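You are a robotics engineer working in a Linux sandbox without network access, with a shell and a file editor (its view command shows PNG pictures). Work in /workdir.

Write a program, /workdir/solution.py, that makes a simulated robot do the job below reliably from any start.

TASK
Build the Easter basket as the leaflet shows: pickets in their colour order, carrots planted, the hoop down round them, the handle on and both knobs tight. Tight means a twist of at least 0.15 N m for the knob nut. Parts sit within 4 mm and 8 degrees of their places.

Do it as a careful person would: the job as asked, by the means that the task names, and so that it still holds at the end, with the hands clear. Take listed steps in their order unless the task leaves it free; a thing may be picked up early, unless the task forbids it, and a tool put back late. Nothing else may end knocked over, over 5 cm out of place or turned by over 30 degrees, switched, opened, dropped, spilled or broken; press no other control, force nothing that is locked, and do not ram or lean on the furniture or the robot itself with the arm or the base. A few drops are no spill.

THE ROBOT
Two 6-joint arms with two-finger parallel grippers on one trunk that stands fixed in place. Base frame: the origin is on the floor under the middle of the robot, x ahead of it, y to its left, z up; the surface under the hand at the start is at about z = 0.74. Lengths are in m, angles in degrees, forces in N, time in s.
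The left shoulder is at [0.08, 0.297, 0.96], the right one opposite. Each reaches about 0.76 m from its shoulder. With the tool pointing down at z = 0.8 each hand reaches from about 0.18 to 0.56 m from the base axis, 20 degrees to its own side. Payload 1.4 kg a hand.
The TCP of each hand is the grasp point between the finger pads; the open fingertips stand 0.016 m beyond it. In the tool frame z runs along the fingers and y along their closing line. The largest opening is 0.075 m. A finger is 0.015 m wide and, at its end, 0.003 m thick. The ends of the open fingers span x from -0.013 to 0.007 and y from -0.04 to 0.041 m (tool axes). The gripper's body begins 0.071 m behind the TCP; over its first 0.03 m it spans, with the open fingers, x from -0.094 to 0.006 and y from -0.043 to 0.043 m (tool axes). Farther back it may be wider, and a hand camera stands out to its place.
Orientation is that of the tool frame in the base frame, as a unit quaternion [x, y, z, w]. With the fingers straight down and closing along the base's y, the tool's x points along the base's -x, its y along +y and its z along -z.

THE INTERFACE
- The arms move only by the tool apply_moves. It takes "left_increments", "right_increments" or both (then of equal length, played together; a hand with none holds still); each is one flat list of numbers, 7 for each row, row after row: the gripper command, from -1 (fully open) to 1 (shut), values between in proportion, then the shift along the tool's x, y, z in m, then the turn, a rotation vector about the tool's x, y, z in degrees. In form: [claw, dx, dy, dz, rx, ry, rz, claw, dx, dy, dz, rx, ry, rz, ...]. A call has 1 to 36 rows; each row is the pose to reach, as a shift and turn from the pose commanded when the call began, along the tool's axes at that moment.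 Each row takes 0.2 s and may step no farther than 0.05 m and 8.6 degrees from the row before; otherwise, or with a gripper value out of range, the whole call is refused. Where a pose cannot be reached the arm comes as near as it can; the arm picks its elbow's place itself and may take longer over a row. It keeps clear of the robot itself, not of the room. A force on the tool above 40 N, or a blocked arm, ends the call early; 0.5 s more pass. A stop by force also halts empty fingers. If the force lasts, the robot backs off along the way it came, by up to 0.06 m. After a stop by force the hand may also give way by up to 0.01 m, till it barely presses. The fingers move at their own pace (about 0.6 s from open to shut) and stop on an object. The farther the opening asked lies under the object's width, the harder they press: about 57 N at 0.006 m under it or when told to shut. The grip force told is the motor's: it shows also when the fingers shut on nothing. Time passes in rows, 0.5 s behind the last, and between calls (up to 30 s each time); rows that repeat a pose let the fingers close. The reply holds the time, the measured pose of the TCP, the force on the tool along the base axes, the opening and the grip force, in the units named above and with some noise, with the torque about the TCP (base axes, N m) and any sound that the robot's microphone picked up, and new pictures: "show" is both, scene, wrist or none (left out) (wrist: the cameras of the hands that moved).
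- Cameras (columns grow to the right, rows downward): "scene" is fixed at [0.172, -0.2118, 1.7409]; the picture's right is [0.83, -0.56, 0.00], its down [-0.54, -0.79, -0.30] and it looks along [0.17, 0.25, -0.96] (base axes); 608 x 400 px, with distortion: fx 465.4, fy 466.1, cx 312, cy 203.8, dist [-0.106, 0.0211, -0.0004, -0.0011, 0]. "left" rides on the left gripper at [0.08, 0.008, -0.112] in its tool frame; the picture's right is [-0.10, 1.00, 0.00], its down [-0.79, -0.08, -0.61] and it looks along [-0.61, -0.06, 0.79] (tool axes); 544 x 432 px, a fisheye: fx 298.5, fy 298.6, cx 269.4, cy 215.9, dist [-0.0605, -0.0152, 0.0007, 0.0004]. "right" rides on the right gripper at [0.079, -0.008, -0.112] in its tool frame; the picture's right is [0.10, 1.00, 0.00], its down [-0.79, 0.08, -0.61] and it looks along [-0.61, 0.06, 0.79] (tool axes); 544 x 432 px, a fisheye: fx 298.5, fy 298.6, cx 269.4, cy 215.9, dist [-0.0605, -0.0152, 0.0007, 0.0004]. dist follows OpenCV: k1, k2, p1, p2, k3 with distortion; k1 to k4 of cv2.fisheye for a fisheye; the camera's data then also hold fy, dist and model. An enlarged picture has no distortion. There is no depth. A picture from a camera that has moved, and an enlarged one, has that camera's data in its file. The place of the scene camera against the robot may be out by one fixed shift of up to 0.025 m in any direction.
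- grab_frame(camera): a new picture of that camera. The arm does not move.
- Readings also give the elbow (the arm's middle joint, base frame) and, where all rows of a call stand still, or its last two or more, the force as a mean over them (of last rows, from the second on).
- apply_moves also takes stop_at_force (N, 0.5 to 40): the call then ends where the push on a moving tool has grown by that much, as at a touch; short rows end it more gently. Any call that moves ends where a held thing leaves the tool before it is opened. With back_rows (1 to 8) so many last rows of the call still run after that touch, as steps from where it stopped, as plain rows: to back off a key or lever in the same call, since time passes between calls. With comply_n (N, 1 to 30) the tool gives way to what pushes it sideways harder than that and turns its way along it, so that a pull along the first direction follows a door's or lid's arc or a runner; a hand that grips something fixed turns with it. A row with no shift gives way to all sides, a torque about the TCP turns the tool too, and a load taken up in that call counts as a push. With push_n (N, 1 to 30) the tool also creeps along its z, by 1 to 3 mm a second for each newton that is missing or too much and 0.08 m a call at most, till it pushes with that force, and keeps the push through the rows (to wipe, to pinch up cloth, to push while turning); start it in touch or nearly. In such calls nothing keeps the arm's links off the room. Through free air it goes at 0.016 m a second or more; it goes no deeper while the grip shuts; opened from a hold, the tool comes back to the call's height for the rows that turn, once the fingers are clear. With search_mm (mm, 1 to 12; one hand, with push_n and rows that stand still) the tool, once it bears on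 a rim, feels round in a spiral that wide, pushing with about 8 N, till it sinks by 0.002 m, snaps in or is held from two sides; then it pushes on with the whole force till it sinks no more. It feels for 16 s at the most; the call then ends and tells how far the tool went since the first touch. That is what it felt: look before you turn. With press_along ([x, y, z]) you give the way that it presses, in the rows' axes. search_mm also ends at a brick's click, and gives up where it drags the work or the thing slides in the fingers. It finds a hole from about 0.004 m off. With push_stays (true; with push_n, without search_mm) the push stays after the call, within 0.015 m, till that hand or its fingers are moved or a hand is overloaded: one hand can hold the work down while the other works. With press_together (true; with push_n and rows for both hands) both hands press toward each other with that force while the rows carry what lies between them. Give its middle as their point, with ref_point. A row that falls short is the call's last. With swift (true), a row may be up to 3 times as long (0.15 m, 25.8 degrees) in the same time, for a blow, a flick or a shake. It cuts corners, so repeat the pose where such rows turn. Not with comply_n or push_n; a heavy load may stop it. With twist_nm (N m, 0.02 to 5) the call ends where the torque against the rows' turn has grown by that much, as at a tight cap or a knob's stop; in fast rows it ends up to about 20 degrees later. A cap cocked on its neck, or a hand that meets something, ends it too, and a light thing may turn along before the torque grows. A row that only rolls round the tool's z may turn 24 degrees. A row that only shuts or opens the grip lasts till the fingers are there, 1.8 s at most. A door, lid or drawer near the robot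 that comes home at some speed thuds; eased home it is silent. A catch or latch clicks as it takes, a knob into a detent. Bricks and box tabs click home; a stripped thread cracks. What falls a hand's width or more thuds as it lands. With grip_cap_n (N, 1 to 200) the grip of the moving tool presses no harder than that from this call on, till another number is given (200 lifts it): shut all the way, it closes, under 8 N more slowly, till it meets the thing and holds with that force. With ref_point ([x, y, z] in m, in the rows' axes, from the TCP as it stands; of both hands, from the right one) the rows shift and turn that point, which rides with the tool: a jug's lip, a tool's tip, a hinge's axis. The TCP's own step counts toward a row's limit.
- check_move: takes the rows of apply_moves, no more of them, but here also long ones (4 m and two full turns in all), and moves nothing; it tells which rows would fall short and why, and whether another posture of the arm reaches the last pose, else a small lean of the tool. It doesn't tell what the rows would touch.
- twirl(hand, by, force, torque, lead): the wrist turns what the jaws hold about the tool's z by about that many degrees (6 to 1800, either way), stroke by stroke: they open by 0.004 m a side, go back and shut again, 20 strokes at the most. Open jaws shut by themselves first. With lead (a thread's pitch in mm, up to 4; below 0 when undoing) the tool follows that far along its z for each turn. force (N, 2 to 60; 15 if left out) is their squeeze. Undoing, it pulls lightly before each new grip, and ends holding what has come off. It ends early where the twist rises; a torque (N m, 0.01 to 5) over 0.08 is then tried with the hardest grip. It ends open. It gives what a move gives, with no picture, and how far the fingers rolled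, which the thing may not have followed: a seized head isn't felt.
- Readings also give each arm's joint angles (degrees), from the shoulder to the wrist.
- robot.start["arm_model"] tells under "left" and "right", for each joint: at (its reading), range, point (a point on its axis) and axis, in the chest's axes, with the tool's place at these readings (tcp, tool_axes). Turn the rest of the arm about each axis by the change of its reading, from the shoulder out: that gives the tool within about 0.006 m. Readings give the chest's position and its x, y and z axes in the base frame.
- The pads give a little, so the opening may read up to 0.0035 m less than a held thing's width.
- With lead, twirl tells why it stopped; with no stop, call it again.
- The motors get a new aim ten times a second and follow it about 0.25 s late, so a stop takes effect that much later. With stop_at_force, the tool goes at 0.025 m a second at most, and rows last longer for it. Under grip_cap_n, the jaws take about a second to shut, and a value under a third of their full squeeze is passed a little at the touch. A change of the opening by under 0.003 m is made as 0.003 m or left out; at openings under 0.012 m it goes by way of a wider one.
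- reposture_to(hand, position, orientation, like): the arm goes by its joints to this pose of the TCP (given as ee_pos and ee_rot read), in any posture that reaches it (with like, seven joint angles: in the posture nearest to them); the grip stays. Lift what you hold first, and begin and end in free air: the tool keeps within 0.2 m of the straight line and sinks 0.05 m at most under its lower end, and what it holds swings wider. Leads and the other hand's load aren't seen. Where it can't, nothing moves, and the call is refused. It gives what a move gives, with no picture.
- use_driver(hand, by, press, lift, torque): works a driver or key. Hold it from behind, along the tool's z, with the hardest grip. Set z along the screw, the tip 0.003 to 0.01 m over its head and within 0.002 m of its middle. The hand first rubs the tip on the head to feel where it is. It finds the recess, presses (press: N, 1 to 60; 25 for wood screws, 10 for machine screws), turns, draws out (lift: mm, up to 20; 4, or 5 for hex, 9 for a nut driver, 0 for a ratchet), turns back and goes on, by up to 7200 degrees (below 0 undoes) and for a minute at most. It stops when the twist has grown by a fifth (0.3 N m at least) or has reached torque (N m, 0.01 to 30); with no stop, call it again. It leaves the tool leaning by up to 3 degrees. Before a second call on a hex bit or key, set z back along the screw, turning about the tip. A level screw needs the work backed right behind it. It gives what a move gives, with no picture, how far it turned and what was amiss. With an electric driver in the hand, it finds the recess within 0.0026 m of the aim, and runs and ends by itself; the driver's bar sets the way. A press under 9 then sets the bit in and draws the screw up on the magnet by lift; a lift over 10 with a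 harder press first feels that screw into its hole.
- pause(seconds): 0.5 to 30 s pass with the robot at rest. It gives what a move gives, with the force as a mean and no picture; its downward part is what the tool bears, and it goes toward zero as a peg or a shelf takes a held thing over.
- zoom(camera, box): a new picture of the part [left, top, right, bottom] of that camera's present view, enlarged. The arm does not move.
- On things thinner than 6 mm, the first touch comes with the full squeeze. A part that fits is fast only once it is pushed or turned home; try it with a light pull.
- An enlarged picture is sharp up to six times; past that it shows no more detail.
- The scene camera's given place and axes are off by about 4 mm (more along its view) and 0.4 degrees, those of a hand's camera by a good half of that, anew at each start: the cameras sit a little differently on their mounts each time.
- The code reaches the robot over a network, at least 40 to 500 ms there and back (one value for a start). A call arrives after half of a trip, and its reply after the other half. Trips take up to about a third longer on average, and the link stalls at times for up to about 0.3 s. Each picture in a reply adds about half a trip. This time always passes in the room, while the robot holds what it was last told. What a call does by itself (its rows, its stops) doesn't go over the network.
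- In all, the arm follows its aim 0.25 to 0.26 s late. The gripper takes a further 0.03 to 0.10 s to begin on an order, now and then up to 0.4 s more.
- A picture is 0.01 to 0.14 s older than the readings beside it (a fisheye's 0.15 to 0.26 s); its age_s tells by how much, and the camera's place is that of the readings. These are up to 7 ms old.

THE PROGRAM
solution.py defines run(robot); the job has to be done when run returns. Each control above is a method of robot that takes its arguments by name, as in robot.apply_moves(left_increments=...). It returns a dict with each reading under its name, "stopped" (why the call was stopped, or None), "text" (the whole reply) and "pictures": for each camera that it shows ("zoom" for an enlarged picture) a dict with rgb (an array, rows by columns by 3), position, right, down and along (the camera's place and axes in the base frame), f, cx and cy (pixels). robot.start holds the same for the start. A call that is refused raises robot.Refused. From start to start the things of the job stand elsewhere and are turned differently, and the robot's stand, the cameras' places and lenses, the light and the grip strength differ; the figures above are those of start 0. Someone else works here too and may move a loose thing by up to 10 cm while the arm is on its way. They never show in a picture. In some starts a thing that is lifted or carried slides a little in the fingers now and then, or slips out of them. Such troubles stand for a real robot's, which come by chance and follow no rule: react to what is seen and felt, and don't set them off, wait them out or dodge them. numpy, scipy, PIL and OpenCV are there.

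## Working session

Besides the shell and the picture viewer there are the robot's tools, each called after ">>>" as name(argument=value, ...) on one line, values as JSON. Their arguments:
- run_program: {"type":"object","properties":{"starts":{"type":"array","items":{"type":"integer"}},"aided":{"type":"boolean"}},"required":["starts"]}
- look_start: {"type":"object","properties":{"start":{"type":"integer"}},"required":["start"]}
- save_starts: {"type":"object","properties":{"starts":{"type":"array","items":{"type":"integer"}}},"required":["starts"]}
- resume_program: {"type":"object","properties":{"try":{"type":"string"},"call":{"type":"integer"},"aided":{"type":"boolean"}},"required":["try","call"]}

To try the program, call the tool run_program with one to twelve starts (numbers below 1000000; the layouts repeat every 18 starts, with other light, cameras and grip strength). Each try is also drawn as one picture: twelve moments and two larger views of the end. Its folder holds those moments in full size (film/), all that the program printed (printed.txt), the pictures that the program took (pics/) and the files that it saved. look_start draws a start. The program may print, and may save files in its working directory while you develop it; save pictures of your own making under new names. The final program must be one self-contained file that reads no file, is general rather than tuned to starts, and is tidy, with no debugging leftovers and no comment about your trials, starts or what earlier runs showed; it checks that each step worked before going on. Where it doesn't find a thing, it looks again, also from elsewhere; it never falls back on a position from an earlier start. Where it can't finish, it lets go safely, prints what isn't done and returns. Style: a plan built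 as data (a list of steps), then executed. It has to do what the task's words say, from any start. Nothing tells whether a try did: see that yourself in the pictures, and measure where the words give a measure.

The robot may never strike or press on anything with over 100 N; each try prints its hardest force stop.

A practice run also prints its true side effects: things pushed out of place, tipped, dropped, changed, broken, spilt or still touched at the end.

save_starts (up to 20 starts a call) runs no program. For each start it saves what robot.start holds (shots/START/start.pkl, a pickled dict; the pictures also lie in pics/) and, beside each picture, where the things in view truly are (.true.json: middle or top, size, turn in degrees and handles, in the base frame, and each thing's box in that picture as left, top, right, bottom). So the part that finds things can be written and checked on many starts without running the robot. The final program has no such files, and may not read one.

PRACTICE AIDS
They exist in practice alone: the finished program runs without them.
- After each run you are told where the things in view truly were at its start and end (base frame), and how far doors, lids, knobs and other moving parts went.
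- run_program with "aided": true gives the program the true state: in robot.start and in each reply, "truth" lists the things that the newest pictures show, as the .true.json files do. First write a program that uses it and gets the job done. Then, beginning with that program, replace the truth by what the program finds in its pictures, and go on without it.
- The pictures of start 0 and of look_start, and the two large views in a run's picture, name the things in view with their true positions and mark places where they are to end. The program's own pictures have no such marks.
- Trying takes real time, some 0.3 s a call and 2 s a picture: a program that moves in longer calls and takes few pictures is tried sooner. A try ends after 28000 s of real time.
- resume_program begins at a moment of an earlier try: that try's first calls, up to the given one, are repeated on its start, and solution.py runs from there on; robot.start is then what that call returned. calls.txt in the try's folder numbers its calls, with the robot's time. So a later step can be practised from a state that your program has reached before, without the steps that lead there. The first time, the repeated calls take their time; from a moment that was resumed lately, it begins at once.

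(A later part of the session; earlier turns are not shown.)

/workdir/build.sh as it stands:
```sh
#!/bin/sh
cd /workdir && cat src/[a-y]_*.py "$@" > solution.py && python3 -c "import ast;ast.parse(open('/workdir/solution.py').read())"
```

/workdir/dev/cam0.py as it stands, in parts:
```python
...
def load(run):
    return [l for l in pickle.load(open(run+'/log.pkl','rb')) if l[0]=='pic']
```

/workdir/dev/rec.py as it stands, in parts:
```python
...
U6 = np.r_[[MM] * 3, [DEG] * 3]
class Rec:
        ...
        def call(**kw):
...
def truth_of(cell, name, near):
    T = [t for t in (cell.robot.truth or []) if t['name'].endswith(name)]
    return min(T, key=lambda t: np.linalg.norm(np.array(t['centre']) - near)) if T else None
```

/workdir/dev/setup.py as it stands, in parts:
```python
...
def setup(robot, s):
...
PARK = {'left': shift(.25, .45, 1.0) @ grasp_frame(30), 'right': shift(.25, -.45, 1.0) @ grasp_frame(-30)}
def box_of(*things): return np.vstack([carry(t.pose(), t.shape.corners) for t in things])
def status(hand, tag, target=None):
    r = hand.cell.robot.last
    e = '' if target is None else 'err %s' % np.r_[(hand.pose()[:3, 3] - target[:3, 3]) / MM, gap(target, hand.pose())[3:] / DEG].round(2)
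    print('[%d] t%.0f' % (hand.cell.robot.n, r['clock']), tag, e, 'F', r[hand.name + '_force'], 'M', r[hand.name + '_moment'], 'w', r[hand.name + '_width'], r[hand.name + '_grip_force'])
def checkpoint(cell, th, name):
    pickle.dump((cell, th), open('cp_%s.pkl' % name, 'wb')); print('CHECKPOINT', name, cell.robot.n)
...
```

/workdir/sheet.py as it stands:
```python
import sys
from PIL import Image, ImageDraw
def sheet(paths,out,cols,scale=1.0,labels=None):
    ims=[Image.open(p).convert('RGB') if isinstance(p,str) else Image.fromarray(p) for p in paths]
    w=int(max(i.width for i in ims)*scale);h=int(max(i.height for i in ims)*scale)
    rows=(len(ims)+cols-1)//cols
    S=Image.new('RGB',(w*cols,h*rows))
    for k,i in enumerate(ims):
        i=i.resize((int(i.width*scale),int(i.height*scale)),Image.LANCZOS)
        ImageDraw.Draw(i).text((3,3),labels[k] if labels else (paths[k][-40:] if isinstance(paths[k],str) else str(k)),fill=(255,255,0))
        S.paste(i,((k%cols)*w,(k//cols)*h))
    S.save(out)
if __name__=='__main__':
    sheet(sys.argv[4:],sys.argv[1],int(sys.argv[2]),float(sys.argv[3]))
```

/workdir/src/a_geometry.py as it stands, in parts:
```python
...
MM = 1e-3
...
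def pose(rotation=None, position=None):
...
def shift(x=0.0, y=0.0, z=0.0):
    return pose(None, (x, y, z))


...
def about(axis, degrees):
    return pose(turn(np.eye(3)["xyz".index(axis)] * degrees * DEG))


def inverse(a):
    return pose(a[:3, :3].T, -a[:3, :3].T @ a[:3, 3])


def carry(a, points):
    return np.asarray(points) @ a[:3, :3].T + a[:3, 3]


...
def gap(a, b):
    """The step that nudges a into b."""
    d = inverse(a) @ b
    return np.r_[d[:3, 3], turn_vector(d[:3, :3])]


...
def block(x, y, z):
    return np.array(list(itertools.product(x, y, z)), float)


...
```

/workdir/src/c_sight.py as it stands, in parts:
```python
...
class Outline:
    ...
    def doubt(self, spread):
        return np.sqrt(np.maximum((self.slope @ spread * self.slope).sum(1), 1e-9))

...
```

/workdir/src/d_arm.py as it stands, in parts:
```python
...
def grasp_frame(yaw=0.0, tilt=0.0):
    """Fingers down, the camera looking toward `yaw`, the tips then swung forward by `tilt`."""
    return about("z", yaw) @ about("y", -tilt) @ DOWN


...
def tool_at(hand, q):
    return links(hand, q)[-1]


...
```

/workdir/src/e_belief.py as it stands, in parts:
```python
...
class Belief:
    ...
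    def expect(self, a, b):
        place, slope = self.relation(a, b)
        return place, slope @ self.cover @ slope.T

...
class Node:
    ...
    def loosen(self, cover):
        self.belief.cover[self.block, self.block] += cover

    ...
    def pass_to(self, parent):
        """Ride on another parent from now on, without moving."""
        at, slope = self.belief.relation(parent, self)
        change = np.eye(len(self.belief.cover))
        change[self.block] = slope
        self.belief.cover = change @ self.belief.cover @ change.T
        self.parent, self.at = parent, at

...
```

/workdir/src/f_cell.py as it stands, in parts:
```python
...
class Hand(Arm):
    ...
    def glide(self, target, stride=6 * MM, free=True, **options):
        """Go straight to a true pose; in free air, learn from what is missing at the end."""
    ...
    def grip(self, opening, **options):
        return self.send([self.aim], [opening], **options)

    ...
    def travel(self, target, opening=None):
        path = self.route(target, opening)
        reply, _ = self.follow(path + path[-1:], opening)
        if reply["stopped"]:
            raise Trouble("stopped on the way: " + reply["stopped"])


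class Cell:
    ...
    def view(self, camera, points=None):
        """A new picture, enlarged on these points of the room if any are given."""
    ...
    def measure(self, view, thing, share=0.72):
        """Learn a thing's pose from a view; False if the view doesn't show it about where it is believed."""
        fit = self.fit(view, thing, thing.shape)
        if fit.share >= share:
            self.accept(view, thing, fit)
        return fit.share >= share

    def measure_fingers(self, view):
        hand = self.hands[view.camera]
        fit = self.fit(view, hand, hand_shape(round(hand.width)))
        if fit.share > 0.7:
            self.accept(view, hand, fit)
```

```bash
cd /workdir && head -42 runs/008_start5/printed.txt | cut -c1-150; python3 - <<'E'
import pickle,numpy as np
np.set_printoptions(precision=2,suppress=True,linewidth=200)
for q0,qt,c,q in pickle.load(open('/workdir/runs/008_start5/small.pkl','rb')):
    print('want',qt-q0,'got',q-q0,'lag0',c-q0,'lag',c-q)
E
```

```text
   [3] see l left share 0.97 n 97 moved [ 2.2 -0.6  0.7  0.   0.1 -0.1]
   [3] see l base share 0.99 n 478 moved [-6.3  3.4 -0.9 -0.2  1.9 -0.4]
   [3] see l base share 0.99 n 478 moved [-0.  0.  0.  0.  0. -0.]
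   [3] see l rack share 0.97 n 46 moved [ 2.1  2.4 -0.2 -0.   0.  -0.9]
   [5] see l left share 1.00 n 97 moved [ 0.  -0.   0.1  0.   0.  -0. ]
   [5] see l rack share 0.97 n 147 moved [-0.  -1.1 -1.7  0.1  0.4  0.4]
   [5] see l base share 0.89 n 540 moved [ 0.3 -0.4 -1.9  0.1 -0.3 -0.1]
   [5] see l rack share 0.97 n 148 moved [-0.1  0.1  0.4  0.1  0.1  0.1]
   [7] see l left share 1.00 n 97 moved [-0.  0. -0. -0. -0. -0.]
   [7] see l rack share 0.97 n 150 moved [-1.5 -0.8 -0.3  0.   0.   0.9]
   [7] see l base share 0.88 n 442 moved [-1.   0.1 -0.4  0.   0.1 -0.3]
   [7] see l rack share 0.98 n 150 moved [ 0.  -0.1  0.1  0.1 -0.1  0.1]
   [9] see l left share 1.00 n 97 moved [ 0.  0. -0.  0. -0.  0.]
   [9] see l base share 0.98 n 459 moved [-0.5  0.5  0.6  0.2  0.1 -0.1]
   [9] see l base share 0.98 n 459 moved [-0.1 -0.   0.1  0.   0.   0. ]
   [9] see l rack share 0.95 n 110 moved [ 0.4 -0.5 -1.5 -0.1 -0.   0. ]
[10] t18 small err [-0.51  0.57 -0.74 -0.24  0.18  0.13] F [-2.1, 2.0, -1.0] M [-0.05, -0.04, 0.0] w 0.0751 0.1
[11] t18 small err [ 0.62 -0.95 -1.94  0.16 -0.03 -0.26] F [3.5, -2.9, 1.5] M [0.02, 0.01, -0.03] w 0.0751 0.1
[12] t19 small err [-0.05  1.46 -0.53 -0.23  0.01  0.3 ] F [-1.3, 0.4, -0.5] M [-0.05, 0.01, 0.05] w 0.0751 0.0
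[13] t20 small err [ 0.41 -1.09  1.35  0.17 -0.15 -0.3 ] F [-2.4, 1.5, -1.6] M [-0.01, -0.02, -0.05] w 0.0751 0.1
[14] t21 small err [ 0.52 -1.75  1.53  0.21 -0.29  0.06] F [2.2, -2.5, 1.5] M [0.04, 0.02, 0.0] w 0.0751 0.0
[15] t22 small err [-0.38  1.71 -1.01 -0.28  0.08 -0.07] F [2.3, -2.0, 2.2] M [0.08, 0.04, 0.04] w 0.0751 0.1
[16] t23 small err [-0.38  0.99 -1.21 -0.27  0.14  0.39] F [-2.0, 2.6, -2.9] M [-0.06, -0.05, -0.04] w 0.0751 0.1
[17] t24 small err [ 0.72 -0.55  0.27  0.2  -0.18 -0.04] F [0.5, -0.1, -0.4] M [0.04, -0.01, 0.01] w 0.0751 0.1
[18] t24 small err [ 1.02  0.41  1.64  0.29 -0.48 -0.08] F [3.9, -1.7, 1.6] M [0.04, 0.04, -0.01] w 0.0751 0.0
[19] t25 small err [-0.91  0.78  1.2   0.03  0.1   0.08] F [-6.5, 4.9, -2.1] M [-0.02, -0.08, 0.01] w 0.0751 0.1
[20] t26 small err [-1.82 -0.04 -0.26 -0.15  0.22  0.11] F [-3.9, 3.2, -2.3] M [-0.05, -0.03, 0.02] w 0.0751 0.0
[21] t27 small err [ 0.6  -0.36  0.09 -0.08 -0.03 -0.03] F [0.3, -0.5, -0.1] M [0.04, 0.03, -0.02] w 0.0751 0.0
[22] t28 small err [ 0.5  -0.79 -0.55  0.15  0.16  0.2 ] F [2.9, -2.6, 0.6] M [0.04, 0.01, 0.02] w 0.0751 0.1
[23] t29 small err [ 0.91 -0.64  0.54  0.16 -0.12 -0.5 ] F [2.1, -2.1, 0.8] M [0.0, 0.03, -0.03] w 0.0751 0.1
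[24] t30 small err [ 1.35 -0.3   2.15  0.33 -0.23 -0.18] F [-3.0, 2.9, -1.6] M [0.01, -0.02, 0.02] w 0.0751 0.1
[25] t30 small err [ 0.4   0.43 -0.32 -0.13  0.06 -0.06] F [0.2, 0.6, -0.3] M [0.0, 0.04, 0.0] w 0.0751 0.1
[26] t31 small err [ 0.67 -0.93 -0.37 -0.01  0.16  0.13] F [3.2, -1.8, 0.7] M [0.01, -0.01, 0.02] w 0.0751 0.1
[27] t32 small err [ 0.29 -0.59 -0.49 -0.05  0.13  0.02] F [2.1, -2.3, 0.8] M [0.02, 0.0, -0.01] w 0.0751 0.1
[28] t33 small err [-2.19  0.1  -0.99 -0.11  0.26  0.25] F [1.2, 0.3, -0.5] M [0.0, -0.05, -0.06] w 0.0751 0.1
[29] t34 small err [-0.57 -0.76 -1.27 -0.01 -0.17 -0.01] F [-0.4, 1.4, -0.4] M [0.0, 0.05, 0.0] w 0.0751 0.0
[30] t35 small err [ 0.24 -0.11  0.07 -0.   -0.06 -0.09] F [-1.6, 0.6, -1.5] M [0.01, -0.04, 0.02] w 0.0751 0.1
[31] t36 small err [-0.87  0.67 -1.59 -0.14  0.16  0.08] F [2.3, -2.5, 2.1] M [-0.01, 0.01, 0.02] w 0.0751 0.1
[32] t36 small err [-1.96  1.05 -1.96 -0.19  0.13  0.14] F [-3.2, 2.1, -1.7] M [-0.04, -0.02, 0.01] w 0.0751 0.0
[33] t37 small err [ 0.26  0.07  0.41 -0.01 -0.11 -0.01] F [-2.7, 1.4, -1.4] M [0.01, -0.04, 0.0] w 0.0751 0.0
   [35] see l rack share 0.99 n 129 moved [ 1.8 -0.6  0.1  0.1  0.1 -0.1]
   [35] see l lilac4 share 1.00 n 108 moved [-0.   0.1  0.   0.2  0.1  0.3]
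want [-0.    0.12 -0.37  0.31  0.    0.01] got [ 0.02  0.28 -0.46  0.56  0.05 -0.06] lag0 [ 0.    0.82 -0.97  0.86  0.   -0.  ] lag [-0.02  0.54 -0.51  0.3  -0.05  0.06]
want [-0.01 -0.22  0.1  -0.29 -0.04  0.06] got [ 0.01 -0.17  0.49 -0.86 -0.22  0.3 ] lag0 [ 0.   -1.06  0.42 -0.92 -0.52  0.46] lag [-0.01 -0.9  -0.07 -0.06 -0.29  0.16]
want [-0.11  0.04 -0.46  0.59  0.16 -0.19] got [-0.02  0.02 -0.32  0.63  0.35 -0.57] lag0 [-0.38  0.62 -1.12  1.08  0.69 -0.66] lag [-0.36  0.6  -0.8   0.45  0.34 -0.1 ]
want [-0.09  0.03 -0.14 -0.05 -0.2   0.42] got [-0.16  0.02 -0.41  0.02 -0.24  0.72] lag0 [-0.43  0.62 -0.9  -0.41 -0.61  0.77] lag [-0.27  0.61 -0.49 -0.42 -0.37  0.04]
want [ 0.79 -0.05  0.76 -0.6  -0.13 -0.78] got [ 0.61  0.03  0.38 -0.58  0.02 -0.75] lag0 [ 1.05 -0.92  0.85 -1.01 -0.51 -1.09] lag [ 0.44 -0.95  0.47 -0.43 -0.53 -0.33]
want [ 0.18 -0.07  0.38 -0.02 -0.15 -0.03] got [ 0.29 -0.24  0.73 -0.04 -0.01  0.  ] lag0 [ 0.56 -1.    0.74  0.01 -0.63 -0.36] lag [ 0.28 -0.75  0.    0.04 -0.62 -0.36]
want [-1.03 -0.23 -0.15  0.31  0.05  0.64] got [-1.01 -0.1  -0.09  0.44  0.21  0.32] lag0 [-1.3  -1.04 -0.71  0.75  0.37  0.76] lag [-0.29 -0.94 -0.62  0.31  0.16  0.44]
want [-0.02 -0.13 -0.06 -0.14 -0.11  0.33] got [ 0.11 -0.2   0.02 -0.46 -0.15  0.3 ] lag0 [ 0.01 -1.03 -0.66 -0.6  -0.74  0.68] lag [-0.1  -0.83 -0.69 -0.14 -0.59  0.38]
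want [-0.16 -0.35  1.02 -0.35  0.03  0.11] got [-0.14 -0.78  1.38 -0.83  0.25 -0.03] lag0 [-0.45 -1.2   1.08 -0.58  0.25  0.47] lag [-0.31 -0.42 -0.29  0.25  0.    0.51]
want [-0.06  0.59 -0.42  0.54 -0.21  0.14] got [-0.03  0.37 -0.35  0.75 -0.39  0.04] lag0 [-0.36  1.32 -1.19  1.11 -0.88  0.61] lag [-0.33  0.96 -0.84  0.36 -0.49  0.57]
want [ 0.26  0.77 -1.22  0.35  0.09 -0.07] got [ 0.32  0.73 -1.12  0.61  0.06  0.04] lag0 [ 0.55  1.66 -2.03  0.77  0.21 -0.24] lag [ 0.22  0.93 -0.91  0.16  0.15 -0.28]
want [ 0.14  0.04 -0.1  -0.3   0.05 -0.13] got [ 0.12  0.26 -0.45 -0.09  0.23 -0.06] lag0 [ 0.38  0.96 -0.98 -0.39  0.19 -0.38] lag [ 0.26  0.71 -0.53 -0.3  -0.04 -0.32]
want [ 0.41 -0.43  0.46 -0.29 -0.26 -0.54] got [ 0.45 -0.09  0.18 -0.29 -0.54 -0.77] lag0 [ 0.67 -0.98  0.33 -0.53 -0.85 -0.83] lag [ 0.22 -0.9   0.15 -0.24 -0.3  -0.06]
want [-0.07 -0.35  0.28 -0.    0.34  0.31] got [-0.33 -0.36  0.19 -0.13  0.35  0.72] lag0 [-0.42 -1.14  0.35 -0.03  0.45  0.86] lag [-0.09 -0.78  0.15  0.1   0.1   0.13]
want [-0.2   0.88 -1.24  0.76  0.07 -0.32] got [-0.09  0.75 -1.49  0.7  -0.03 -0.38] lag0 [-0.37  1.55 -1.76  0.94  0.17 -0.57] lag [-0.28  0.79 -0.27  0.24  0.19 -0.2 ]
want [-0.11  0.12  0.3   0.06  0.09  0.05] got [-0.04  0.26  0.13  0.19  0.12  0.1 ] lag0 [-0.35  0.88  0.5   0.28  0.26  0.34] lag [-0.31  0.62  0.38  0.09  0.14  0.24]
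want [-0.01 -0.64  1.09 -0.76 -0.06 -0.12] got [ 0.1  -0.13  0.51 -0.48 -0.29 -0.21] lag0 [-0.02 -1.43  1.42 -1.02 -0.43 -0.35] lag [-0.12 -1.3   0.91 -0.54 -0.14 -0.14]
want [ 0.01 -0.51  0.58 -0.28  0.16  0.12] got [ 0.06 -0.23  0.24 -0.09  0.1   0.16] lag0 [-0.02 -1.58  1.19 -0.73  0.38  0.4 ] lag [-0.08 -1.35  0.94 -0.64  0.28  0.24]
want [-0.49 -0.64  0.56  0.05  0.2   0.34] got [-0.64 -0.78  0.96  0.1   0.09  0.3 ] lag0 [-0.79 -1.91  1.4   0.04  0.46  0.59] lag [-0.15 -1.13  0.44 -0.06  0.36  0.29]
want [ 0.31  0.2  -0.45 -0.04  0.13  0.04] got [ 0.3   0.06  0.07 -0.48  0.31  0.21] lag0 [ 0.61  0.7  -0.65 -0.64  0.46  0.32] lag [ 0.31  0.65 -0.72 -0.16  0.15  0.11]
want [ 0.21  0.02 -0.23  0.28 -0.28 -0.26] got [ 0.21  0.05 -0.27  0.26 -0.28 -0.17] lag0 [ 0.52 -0.26 -0.7   0.36 -0.49 -0.48] lag [ 0.31 -0.32 -0.43  0.1  -0.21 -0.3 ]
want [ 0.   -0.02  0.03  0.03 -0.05 -0.1 ] got [-0.05 -0.12  0.49 -0.14 -0.08 -0.14] lag0 [ 0.06 -0.26  0.49  0.12 -0.26 -0.38] lag [ 0.11 -0.15 -0.    0.26 -0.18 -0.24]
want [ 0.32  0.55 -1.17  0.45 -0.04 -0.24] got [ 0.25  0.18 -0.26  0.11  0.03 -0.25] lag0 [ 0.63  1.15 -1.73  0.67 -0.23 -0.49] lag [ 0.38  0.97 -1.47  0.56 -0.26 -0.25]
want [ 0.08  0.37 -0.91  0.35 -0.07  0.  ] got [ 0.07  0.34 -0.95  0.35  0.06  0.  ] lag0 [ 0.44  1.23 -1.75  0.8  -0.31 -0.05] lag [ 0.36  0.89 -0.8   0.45 -0.37 -0.06]
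```

```bash
cd /workdir && cat > dev/x1.py <<'E'

def run(robot):
    cell, th = setup(robot, 5)
    L, R = cell.hands['left'], cell.hands['right']; base, rack = th['base'], th['rack']
    R.travel(PARK['right'])
    for tgt, t, yaw, tilt in ((base, base, -30, 15), (rack, rack, 20, 5), (base, base, 10, 20)):
        L.travel(shift(*tgt.pose()[:2, 3], .96) @ about('z', yaw) @ shift(-.02) @ grasp_frame(0, tilt))
        v = cell.view('left'); cell.measure_fingers(v)
        for o in (base, rack): cell.measure(v, o)
    for name, sx, mode in (('lilac4', 46.5, 'direct'), ('blue1', 15.5, 'tilt'), ('yellow0', -15.5, 'search'), ('pink6', -46.5, 'tilt')):
        p = th[name]
        G = shift(0, 0, 77 * MM) @ grasp_frame(180, 12) @ shift(z=-6 * MM)
        T = p.pose() @ G
        L.travel(shift(z=.035) @ T, 20); v = cell.view('left', box_of(p, rack)); cell.measure(v, rack); cell.measure(v, p)
        T = p.pose() @ G
        L.glide(T); status(L, 'at grasp', T)
        L.grip(0); status(L, 'closed', T)
        p.pass_to(L); p.loosen(doubt((1, 1, 1), (2, 2, 2)))
        L.glide(shift(z=.025) @ L.pose(), 4 * MM, free=False); status(L, 'lifted')
        S = shift(sx * MM, 43 * MM, 18 * MM) @ about('z', 180)
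        seat = lambda h, D=np.eye(4): base.pose() @ S @ shift(z=h * MM) @ D @ inverse(p.at)
        rel = lambda: (gap(base.pose() @ S, p.pose()) / U6).round(2)
        def look():
            v = cell.view('left', carry(base.pose() @ S, block((-.04, .04), (-.03, .03), (0, .06)))); cell.measure(v, base); cell.measure(v, p)
            print('   seen', rel(), (np.sqrt(np.diag(cell.belief.expect(base, p)[1])) / U6).round(2))
        L.travel(seat(15)); v = cell.view('left', box_of(p, base)); cell.measure(v, base); cell.measure(v, p)
        print('in hand', (gap(inverse(G), p.at) / U6).round(2), (np.sqrt(np.diag(cell.belief.expect(base, p)[1])) / U6).round(2))
        if mode == 'direct':
            for dy in (1.6, -1.2, 0):
                D = shift(0, dy * MM)
                L.glide(seat(8, D)); look()
                for h in (1, -6):
                    L.glide(seat(h, D), 2 * MM, free=False); status(L, 'down %d %s' % (h, rel()))
                base.loosen(doubt((1, 1, 0), (0, 0, .5))); p.loosen(doubt(.5, 1)); look()
                if rel()[2] < -3: break
        elif mode == 'tilt':
            # low corner: +x (toward the robot, the free side), +y
            C = shift(12.5 * MM, 2.5 * MM, 0)
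            lean = lambda k: about('x', -9 * k) @ about('y', 4 * k)
            D = lambda dx, dy, k: shift(dx * MM, dy * MM) @ C @ lean(k) @ inverse(C)
            L.glide(seat(6, D(-2.5, -2.3, 1))); look()
            for h, dx, dy, k in ((-5, -2.5, -2.3, 1), (-6, 2, 2, 1), (-8, 1, 1, 0.5), (-10, 0, 0, 0)):
                L.glide(seat(h, D(dx, dy, k)), 2 * MM, free=False); status(L, 'step %s %s' % ((h, dx, dy, k), rel()))
            base.loosen(doubt((1, 1, 0), (0, 0, .5))); p.loosen(doubt(.5, 1)); look()
        else:
            L.glide(seat(2, shift(1 * MM, 1.2 * MM))); look()
            down = L.pose()[:3, :3].T @ (0, 0, -1)
            r = cell.call('apply_moves', left_increments=[1, 0, 0, 0, 0, 0, 0] * 6, push_n=8, search_mm=4, press_along=[float(x) for x in down])
            status(L, 'searched %s' % rel()); L.aim = tool_at('left', L.q + L.lead.mean(0))
            base.loosen(doubt((1, 1, 0), (0, 0, .5))); p.loosen(doubt(.5, 1)); look()
        for h in (-12, -18):
            L.glide(seat(h), 2 * MM, free=False); status(L, 'down %d %s' % (h, rel()))
        base.loosen(doubt((1, 1, 0), (0, 0, .5))); p.loosen(doubt(.5, 1)); look()
        print(truth_of(cell, 'picket', p.pose()[:3, 3]), truth_of(cell, 'base', 0))
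        L.glide(shift(z=.0005) @ L.pose(), free=False)
        L.grip(20); p.pass_to(base); p.loosen(doubt(.5, 2))
        L.glide(shift(z=.04) @ L.pose())
        v = cell.view('left', box_of(p, base)); cell.measure(v, base); cell.measure(v, p)
        print('after', rel(), truth_of(cell, 'picket', p.pose()[:3, 3]), truth_of(cell, 'base', 0))
    checkpoint(cell, th, 'row')
    print('real', time.time() - cell.robot.t0, cell.robot.busy)
E
./build.sh dev/rec.py dev/setup.py dev/x1.py
```

```text
(no output)
```

>>> run_program(starts=[5], aided=true)

```text
start 5: the program crashed; ended at 164 s after 86 calls; force stops 0; side effects: none; picture: runs/009_start5/film.png
truly, at the start (base frame, m): basket base middle [0.408, 0.045, 0.816], turned 169.0 degrees; pink picket middle [0.416, 0.228, 0.791], turned -91.0 degrees; yellow picket middle [0.371, 0.177, 0.791], turned -91.0 degrees; blue picket middle [0.328, 0.23, 0.791], turned -91.0 degrees; lilac picket middle [0.46, 0.228, 0.791], turned -91.0 degrees; lilac picket middle [0.415, 0.176, 0.791], turned -91.0 degrees; blue picket middle [0.372, 0.229, 0.791], turned -91.0 degrees; yellow picket middle [0.327, 0.178, 0.791], turned -91.0 degrees; pink picket middle [0.459, 0.176, 0.791], turned -91.0 degrees; felt carrot middle [0.256, 0.259, 0.798], turned -92.0 degrees; felt carrot middle [0.254, 0.203, 0.798], turned -92.0 degrees; felt carrot middle [0.253, 0.147, 0.798], turned -92.0 degrees; basket hoop middle [0.458, -0.19, 0.747], turned 99.0 degrees; basket handle middle [0.216, -0.117, 0.757], turned 104.0 degrees; knob nut middle [0.272, 0.023, 0.752], turned -2.0 degrees; knob nut middle [0.349, -0.157, 0.752], turned -155.0 degrees
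truly, at the end (base frame, m): basket base middle [0.409, 0.044, 0.816], turned 169.0 degrees; pink picket middle [0.415, 0.228, 0.791], turned -91.0 degrees; yellow picket middle [0.37, 0.177, 0.791], turned -91.0 degrees; blue picket middle [0.436, 0.086, 0.805], turned -8.0 degrees; lilac picket middle [0.459, 0.227, 0.791], turned -91.0 degrees; lilac picket middle [0.463, 0.077, 0.791], turned -11.0 degrees; blue picket middle [0.371, 0.229, 0.791], turned -91.0 degrees; yellow picket middle [0.41, 0.136, 0.762], turned -2.0 degrees; pink picket middle [0.306, 0.109, 0.764], turned 169.0 degrees; felt carrot middle [0.256, 0.259, 0.798], turned -92.0 degrees; felt carrot middle [0.254, 0.203, 0.798], turned -92.0 degrees; felt carrot middle [0.253, 0.147, 0.798], turned -92.0 degrees; basket hoop middle [0.458, -0.19, 0.747], turned 99.0 degrees; basket handle middle [0.216, -0.117, 0.757], turned 104.0 degrees; knob nut middle [0.272, 0.023, 0.752], turned -2.0 degrees; knob nut middle [0.349, -0.157, 0.752], turned -155.0 degrees
, 2, 2, 1) [-8.43  0.48  0.29 -8.96  5.53  0.25]  F [3.9, -0.2, 14.0] M [0.02, 0.68, 0.18] w 0.0041 57.3
[77] t151 step (-8, 1, 1, 0.5) [-9.77  0.09  0.02 -5.69  4.32 -0.29]  F [0.2, -0.9, 16.4] M [0.16, -0.13, 0.05] w 0.0041 56.7
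[78] t154 step (-10, 0, 0, 0) [-10.19   0.23   0.05  -0.35   2.07  -0.07]  F [-1.1, 0.5, 18.0] M [0.11, -0.16, 0.06] w 0.0041 57.6
   [79] see l base share 0.94 n 206 moved [-0.6 -0.2 -1.  -0.   0.3 -0.1]
   [79] see l pink6 share 0.97 n 83 moved [-0.2 -0.4  0.1 -0.3  0.2 -0.4]
   seen [-10.84  -0.5    0.72  -0.67   2.51  -0.45] [0.52 0.14 1.04 0.14 0.71 0.22]
[80] t156 down -12 [-10.97   0.14   0.88  -0.31   2.31  -0.15]  F [-2.2, 2.5, 17.7] M [0.15, -0.15, 0.02] w 0.0041 57.2
[81] t159 down -18 [-11.74   0.67   0.65  -0.2    2.45  -0.12]  F [-1.1, 1.6, 22.7] M [0.14, -0.12, -0.02] w 0.0041 57.0
   [82] see l base share 0.94 n 204 moved [-0.3 -0.8 -0.5 -0.   0.1 -0.1]
   [82] see l pink6 share 0.98 n 79 moved [-0.2  0.1 -0.3  0.1  0.8  0.1]
   seen [-11.75   0.06   0.24  -0.01   3.36   0.05] [0.53 0.14 1.09 0.13 0.59 0.25]
{'name': 'pink picket', 'centre': [0.381, 0.094, 0.805], 'size': [0.025, 0.005, 0.091], 'yaw': -11.0, 'tilt': 2, 'foot_top_z': [0.759, 0.851]} {'name': 'basket base', 'centre': [0.409, 0.044, 0.816], 'size': [0.184, 0.108, 0.152], 'yaw': 169.0, 'tilt': 0, 'foot_top_z': [0.74, 0.892]}
   [86] see l base share 0.93 n 308 moved [ 1.1 -0.2  1.2 -0.1 -0.2 -0. ]
   [86] see l pink6 share 0.02 n 132 moved [-0.1 -0.1  0.   1.6 -1.3 -0.4]
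after [-11.32  -0.61  -2.54  -0.03   3.61   0.12] {'name': 'yellow picket', 'centre': [0.41, 0.136, 0.762], 'size': [0.025, 0.005, 0.091], 'yaw': -2.0, 'tilt': 90, 'foot_top_z': [0.76, 0.765]} {'name': 'basket base', 'centre': [0.409, 0.044, 0.816], 'size': [0.184, 0.108, 0.152], 'yaw': 169.0, 'tilt': 0, 'foot_top_z': [0.74, 0.892]}
Traceback (most recent call last):
  File "solution.py", line 1109, in run
    checkpoint(cell, th, 'row')
    ~~~~~~~~~~^^^^^^^^^^^^^^^^^
  File "solution.py", line 1047, in checkpoint
    pickle.dump((cell, th), open('cp_%s.pkl' % name, 'wb')); print('CHECKPOINT', name, cell.robot.n)
    ~~~~~~~~~~~^^^^^^^^^^^^^^^^^^^^^^^^^^^^^^^^^^^^^^^^^^^^
_pickle.PicklingError: Can't pickle <class '<run_path>.Cell'>: import of module '<run_path>' failed
```

```bash
cd /workdir && sed -n 10,150p runs/009_start5/printed.txt | grep -v 'see l' | cut -c1-260; ls runs/009_start5/ov
```

```text
[10] t18 at grasp err [ 0.64 -0.45  0.28 -0.34 -0.07  0.26] F [-0.6, -0.3, 1.6] M [-0.04, 0.02, -0.03] w 0.02 0.0
[11] t19 closed err [ 0.47 -0.43  0.15 -0.31 -0.06  0.33] F [-0.5, 0.2, 2.0] M [-0.02, 0.01, -0.04] w 0.0041 57.5
[12] t21 lifted  F [-2.9, 0.6, -2.2] M [-0.02, 0.01, 0.02] w 0.0041 57.4
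in hand [ 0.47  0.43  0.22  0.21 -1.46  0.63] [0.65 0.2  1.08 0.23 1.19 0.39]
   seen [ 0.42 -0.93  5.24 -0.41 -0.33 -0.23] [0.51 0.13 1.01 0.13 0.58 0.19]
[17] t30 down 1 [-0.85  1.64  2.59  0.01  0.18  0.18]  F [2.6, -1.4, -0.5] M [0.06, 0.0, -0.03] w 0.0041 56.8
[18] t32 down -6 [-0.12  0.67 -3.7  -0.13  0.21  0.03]  F [0.4, 0.1, 1.5] M [0.05, 0.07, 0.03] w 0.0041 56.8
   seen [-0.4   0.43 -4.07 -0.12  0.08  0.04] [0.7  0.15 1.07 0.14 0.71 0.21]
[20] t34 down -12 [ -0.85   0.12 -10.45   0.09   0.18   0.05]  F [0.9, -0.3, 1.5] M [0.06, 0.03, 0.04] w 0.0041 57.2
[21] t35 down -18 [ -1.36  -0.28 -11.95   0.02   0.36   0.04]  F [2.6, -0.9, 5.7] M [0.06, 0.14, 0.03] w 0.0041 56.7
   seen [ -0.55   0.25 -12.67   0.21   1.66  -0.09] [0.84 0.16 1.15 0.15 0.79 0.23]
{'name': 'lilac picket', 'centre': [0.461, 0.078, 0.792], 'size': [0.025, 0.005, 0.091], 'yaw': -12.0, 'tilt': 2, 'foot_top_z': [0.746, 0.838]} {'name': 'basket base', 'centre': [0.408, 0.045, 0.816], 'size': [0.184, 0.108, 0.152], 'yaw': 169.0, 'tilt': 0, 'fo
after [ -0.57   0.42 -11.73   0.21   2.36  -0.29] {'name': 'lilac picket', 'centre': [0.462, 0.078, 0.791], 'size': [0.025, 0.005, 0.091], 'yaw': -11.0, 'tilt': 0, 'foot_top_z': [0.746, 0.837]} {'name': 'basket base', 'centre': [0.408, 0.045, 0.816], 'size': [
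[29] t48 at grasp err [ 0.21 -0.67  0.16 -0.2  -0.1  -0.26] F [-0.6, -0.1, 1.3] M [0.02, 0.02, 0.0] w 0.02 0.1
[30] t49 closed err [-0.42 -1.16 -1.18 -0.04 -0.11 -0.28] F [-1.2, 1.5, 1.8] M [-0.01, -0.01, 0.01] w 0.0041 57.5
[31] t51 lifted  F [-0.3, -1.3, -1.2] M [-0.01, -0.03, 0.04] w 0.0041 57.1
in hand [ 1.69 -0.38  2.36 -0.48 -2.85  0.79] [0.63 0.19 1.05 0.21 0.89 0.38]
   seen [-2.69 -4.62  8.1  -8.33  5.11 -0.44] [0.5  0.12 1.   0.14 0.58 0.19]
[36] t63 step (-5, -2.5, -2.3, 1) [-1.65 -3.93  3.35 -9.37  4.08 -0.51]  F [-2.3, 1.2, 3.9] M [0.04, 0.06, 0.04] w 0.0041 57.1
[37] t65 step (-6, 2, 2, 1) [-1.1  -2.23  2.97 -9.79  4.37 -0.81]  F [2.9, 0.6, 5.9] M [0.12, 0.07, -0.04] w 0.0041 57.2
[38] t67 step (-8, 1, 1, 0.5) [-1.53 -2.61  1.77 -5.59  2.62 -0.57]  F [0.9, -2.5, 8.4] M [0.17, 0.06, 0.01] w 0.0041 56.9
[39] t70 step (-10, 0, 0, 0) [-1.72 -2.84  1.04 -0.71  0.84 -0.39]  F [-1.0, 0.6, 8.3] M [0.15, 0.1, 0.06] w 0.0041 56.9
   seen [-2.23 -2.38  2.37 -0.66  1.79 -4.57] [0.53 0.13 1.06 0.13 1.04 0.19]
[41] t72 down -12 [-2.73 -2.01  2.93 -0.19  0.78 -0.54]  F [-3.9, 1.5, 6.5] M [0.07, 0.07, -0.05] w 0.0041 57.4
[42] t75 down -18 [-2.91 -1.67  2.61 -0.18  0.85 -0.41]  F [0.0, 0.4, 11.7] M [0.2, 0.19, -0.04] w 0.0041 57.3
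   seen [-2.82 -3.07  2.2  -0.36  1.99  1.41] [0.44 0.2  0.84 0.12 0.64 0.67]
{'name': 'lilac picket', 'centre': [0.463, 0.078, 0.791], 'size': [0.025, 0.005, 0.091], 'yaw': -11.0, 'tilt': 0, 'foot_top_z': [0.746, 0.837]} {'name': 'basket base', 'centre': [0.409, 0.045, 0.816], 'size': [0.184, 0.108, 0.152], 'yaw': 169.0, 'tilt': 0, 'fo
after [-3.02 -3.39  3.64 -0.37  2.92  3.02] {'name': 'lilac picket', 'centre': [0.463, 0.078, 0.791], 'size': [0.025, 0.005, 0.091], 'yaw': -11.0, 'tilt': 0, 'foot_top_z': [0.746, 0.837]} {'name': 'basket base', 'centre': [0.409, 0.045, 0.816], 'size': [0.184,
[50] t87 at grasp err [-1.25 -0.71 -0.94  0.41  0.05  0.  ] F [-2.5, 0.0, 2.1] M [0.05, 0.07, 0.05] w 0.02 0.1
[51] t88 closed err [-1.09 -0.58 -1.4   0.44  0.14 -0.11] F [-0.3, 0.0, 0.7] M [0.03, 0.04, -0.03] w 0.0041 57.5
[52] t90 lifted  F [0.5, -0.3, -2.0] M [-0.01, -0.01, 0.05] w 0.0041 56.8
in hand [-0.09 -0.22  1.6  -0.25  0.6  -0.1 ] [0.6  0.19 1.05 0.2  1.04 0.39]
   seen [-0.17  1.8   3.13  0.34  1.33 -0.11] [0.46 0.12 1.   0.13 0.5  0.18]
   [57] apply_moves None the left tool went since the first touch: [0.0005, -0.0003, 0.0]
[57] t115 searched [-3.09  2.58 -0.08  0.36  2.51 -0.19]  F [1.8, 0.3, 10.9] M [0.08, 0.17, -0.01] w 0.0041 57.7
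   seen [-2.85  2.31  0.34  0.6   2.89 -0.2 ] [0.49 0.13 1.06 0.14 0.51 0.2 ]
[59] t118 down -12 [-2.88  1.84  0.11  0.05  0.86 -0.14]  F [-5.1, 1.7, 15.7] M [0.06, -0.09, 0.0] w 0.0041 57.2
[60] t120 down -18 [-3.18  1.77 -0.61  0.13  1.18 -0.21]  F [-2.8, 0.3, 21.2] M [0.1, -0.03, 0.02] w 0.0041 57.4
   seen [-3.3   2.48  0.37  0.35  1.18 -0.16] [0.5  0.13 1.1  0.15 0.53 0.2 ]
{'name': 'yellow picket', 'centre': [0.404, 0.087, 0.805], 'size': [0.025, 0.005, 0.091], 'yaw': -11.0, 'tilt': 1, 'foot_top_z': [0.76, 0.851]} {'name': 'basket base', 'centre': [0.409, 0.045, 0.816], 'size': [0.184, 0.108, 0.152], 'yaw': 169.0, 'tilt': 0, 'fo
after [-2.81  2.16 -2.29  7.07 -1.47 -0.96] {'name': 'yellow picket', 'centre': [0.404, 0.093, 0.805], 'size': [0.025, 0.005, 0.091], 'yaw': -12.0, 'tilt': 7, 'foot_top_z': [0.76, 0.851]} {'name': 'basket base', 'centre': [0.409, 0.045, 0.816], 'size': [0.184,
[68] t132 at grasp err [-1.29  4.09 -9.33 -0.37  0.73 -0.53] F [-0.5, 0.1, 0.7] M [0.05, 0.05, 0.03] w 0.02 0.0
[69] t133 closed err [-0.97  4.06 -9.89 -0.53  0.71 -0.52] F [0.0, 0.2, 1.9] M [0.05, 0.02, 0.04] w 0.0041 56.5
[70] t135 lifted  F [-1.0, 0.4, -0.9] M [-0.07, -0.11, 0.01] w 0.0041 57.1
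in hand [-5.64 -0.19 10.21 -0.06  0.92  0.3 ] [0.54 0.17 1.01 0.16 0.65 0.3 ]
   seen [-8.07 -0.1   0.75 -8.72  5.03  0.06] [0.49 0.12 0.98 0.12 0.59 0.19]
[75] t147 step (-5, -2.5, -2.3, 1) [-8.15 -0.27  0.28 -8.81  5.1  -0.05]  F [0.5, -0.4, 13.9] M [0.01, -0.04, 0.05] w 0.0041 57.5
[76] t149 step (-6, 2, 2, 1) [-8.43  0.48  0.29 -8.96  5.53  0.25]  F [3.9, -0.2, 14.0] M [0.02, 0.68, 0.18] w 0.0041 57.3
[77] t151 step (-8, 1, 1, 0.5) [-9.77  0.09  0.02 -5.69  4.32 -0.29]  F [0.2, -0.9, 16.4] M [0.16, -0.13, 0.05] w 0.0041 56.7
[78] t154 step (-10, 0, 0, 0) [-10.19   0.23   0.05  -0.35   2.07  -0.07]  F [-1.1, 0.5, 18.0] M [0.11, -0.16, 0.06] w 0.0041 57.6
   seen [-10.84  -0.5    0.72  -0.67   2.51  -0.45] [0.52 0.14 1.04 0.14 0.71 0.22]
[80] t156 down -12 [-10.97   0.14   0.88  -0.31   2.31  -0.15]  F [-2.2, 2.5, 17.7] M [0.15, -0.15, 0.02] w 0.0041 57.2
[81] t159 down -18 [-11.74   0.67   0.65  -0.2    2.45  -0.12]  F [-1.1, 1.6, 22.7] M [0.14, -0.12, -0.02] w 0.0041 57.0
   seen [-11.75   0.06   0.24  -0.01   3.36   0.05] [0.53 0.14 1.09 0.13 0.59 0.25]
{'name': 'pink picket', 'centre': [0.381, 0.094, 0.805], 'size': [0.025, 0.005, 0.091], 'yaw': -11.0, 'tilt': 2, 'foot_top_z': [0.759, 0.851]} {'name': 'basket base', 'centre': [0.409, 0.044, 0.816], 'size': [0.184, 0.108, 0.152], 'yaw': 169.0, 'tilt': 0, 'foo
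after [-11.32  -0.61  -2.54  -0.03   3.61   0.12] {'name': 'yellow picket', 'centre': [0.41, 0.136, 0.762], 'size': [0.025, 0.005, 0.091], 'yaw': -2.0, 'tilt': 90, 'foot_top_z': [0.76, 0.765]} {'name': 'basket base', 'centre': [0.409, 0.044, 0.816], 'size': [0
Traceback (most recent call last):
  File "solution.py", line 1109, in run
    checkpoint(cell, th, 'row')
    ~~~~~~~~~~^^^^^^^^^^^^^^^^^
  File "solution.py", line 1047, in checkpoint
    pickle.dump((cell, th), open('cp_%s.pkl' % name, 'wb')); print('CHECKPOINT', name, cell.robot.n)
    ~~~~~~~~~~~^^^^^^^^^^^^^^^^^^^^^^^^^^^^^^^^^^^^^^^^^^^^
_pickle.PicklingError: Can't pickle <class '<run_path>.Cell'>: import of module '<run_path>' failed
003.jpg
005.jpg
007.jpg
009.jpg
014.jpg
016.jpg
019.jpg
022.jpg
026.jpg
028.jpg
033.jpg
035.jpg
040.jpg
043.jpg
047.jpg
049.jpg
054.jpg
056.jpg
058.jpg
061.jpg
065.jpg
067.jpg
072.jpg
074.jpg
079.jpg
082.jpg
086.jpg
```

```bash
cd /workdir && python3 sheet.py v/a.png 3 0.8 runs/009_start5/ov/{014,016,019,035,056,086}.jpg
```

```text
(no output)
```

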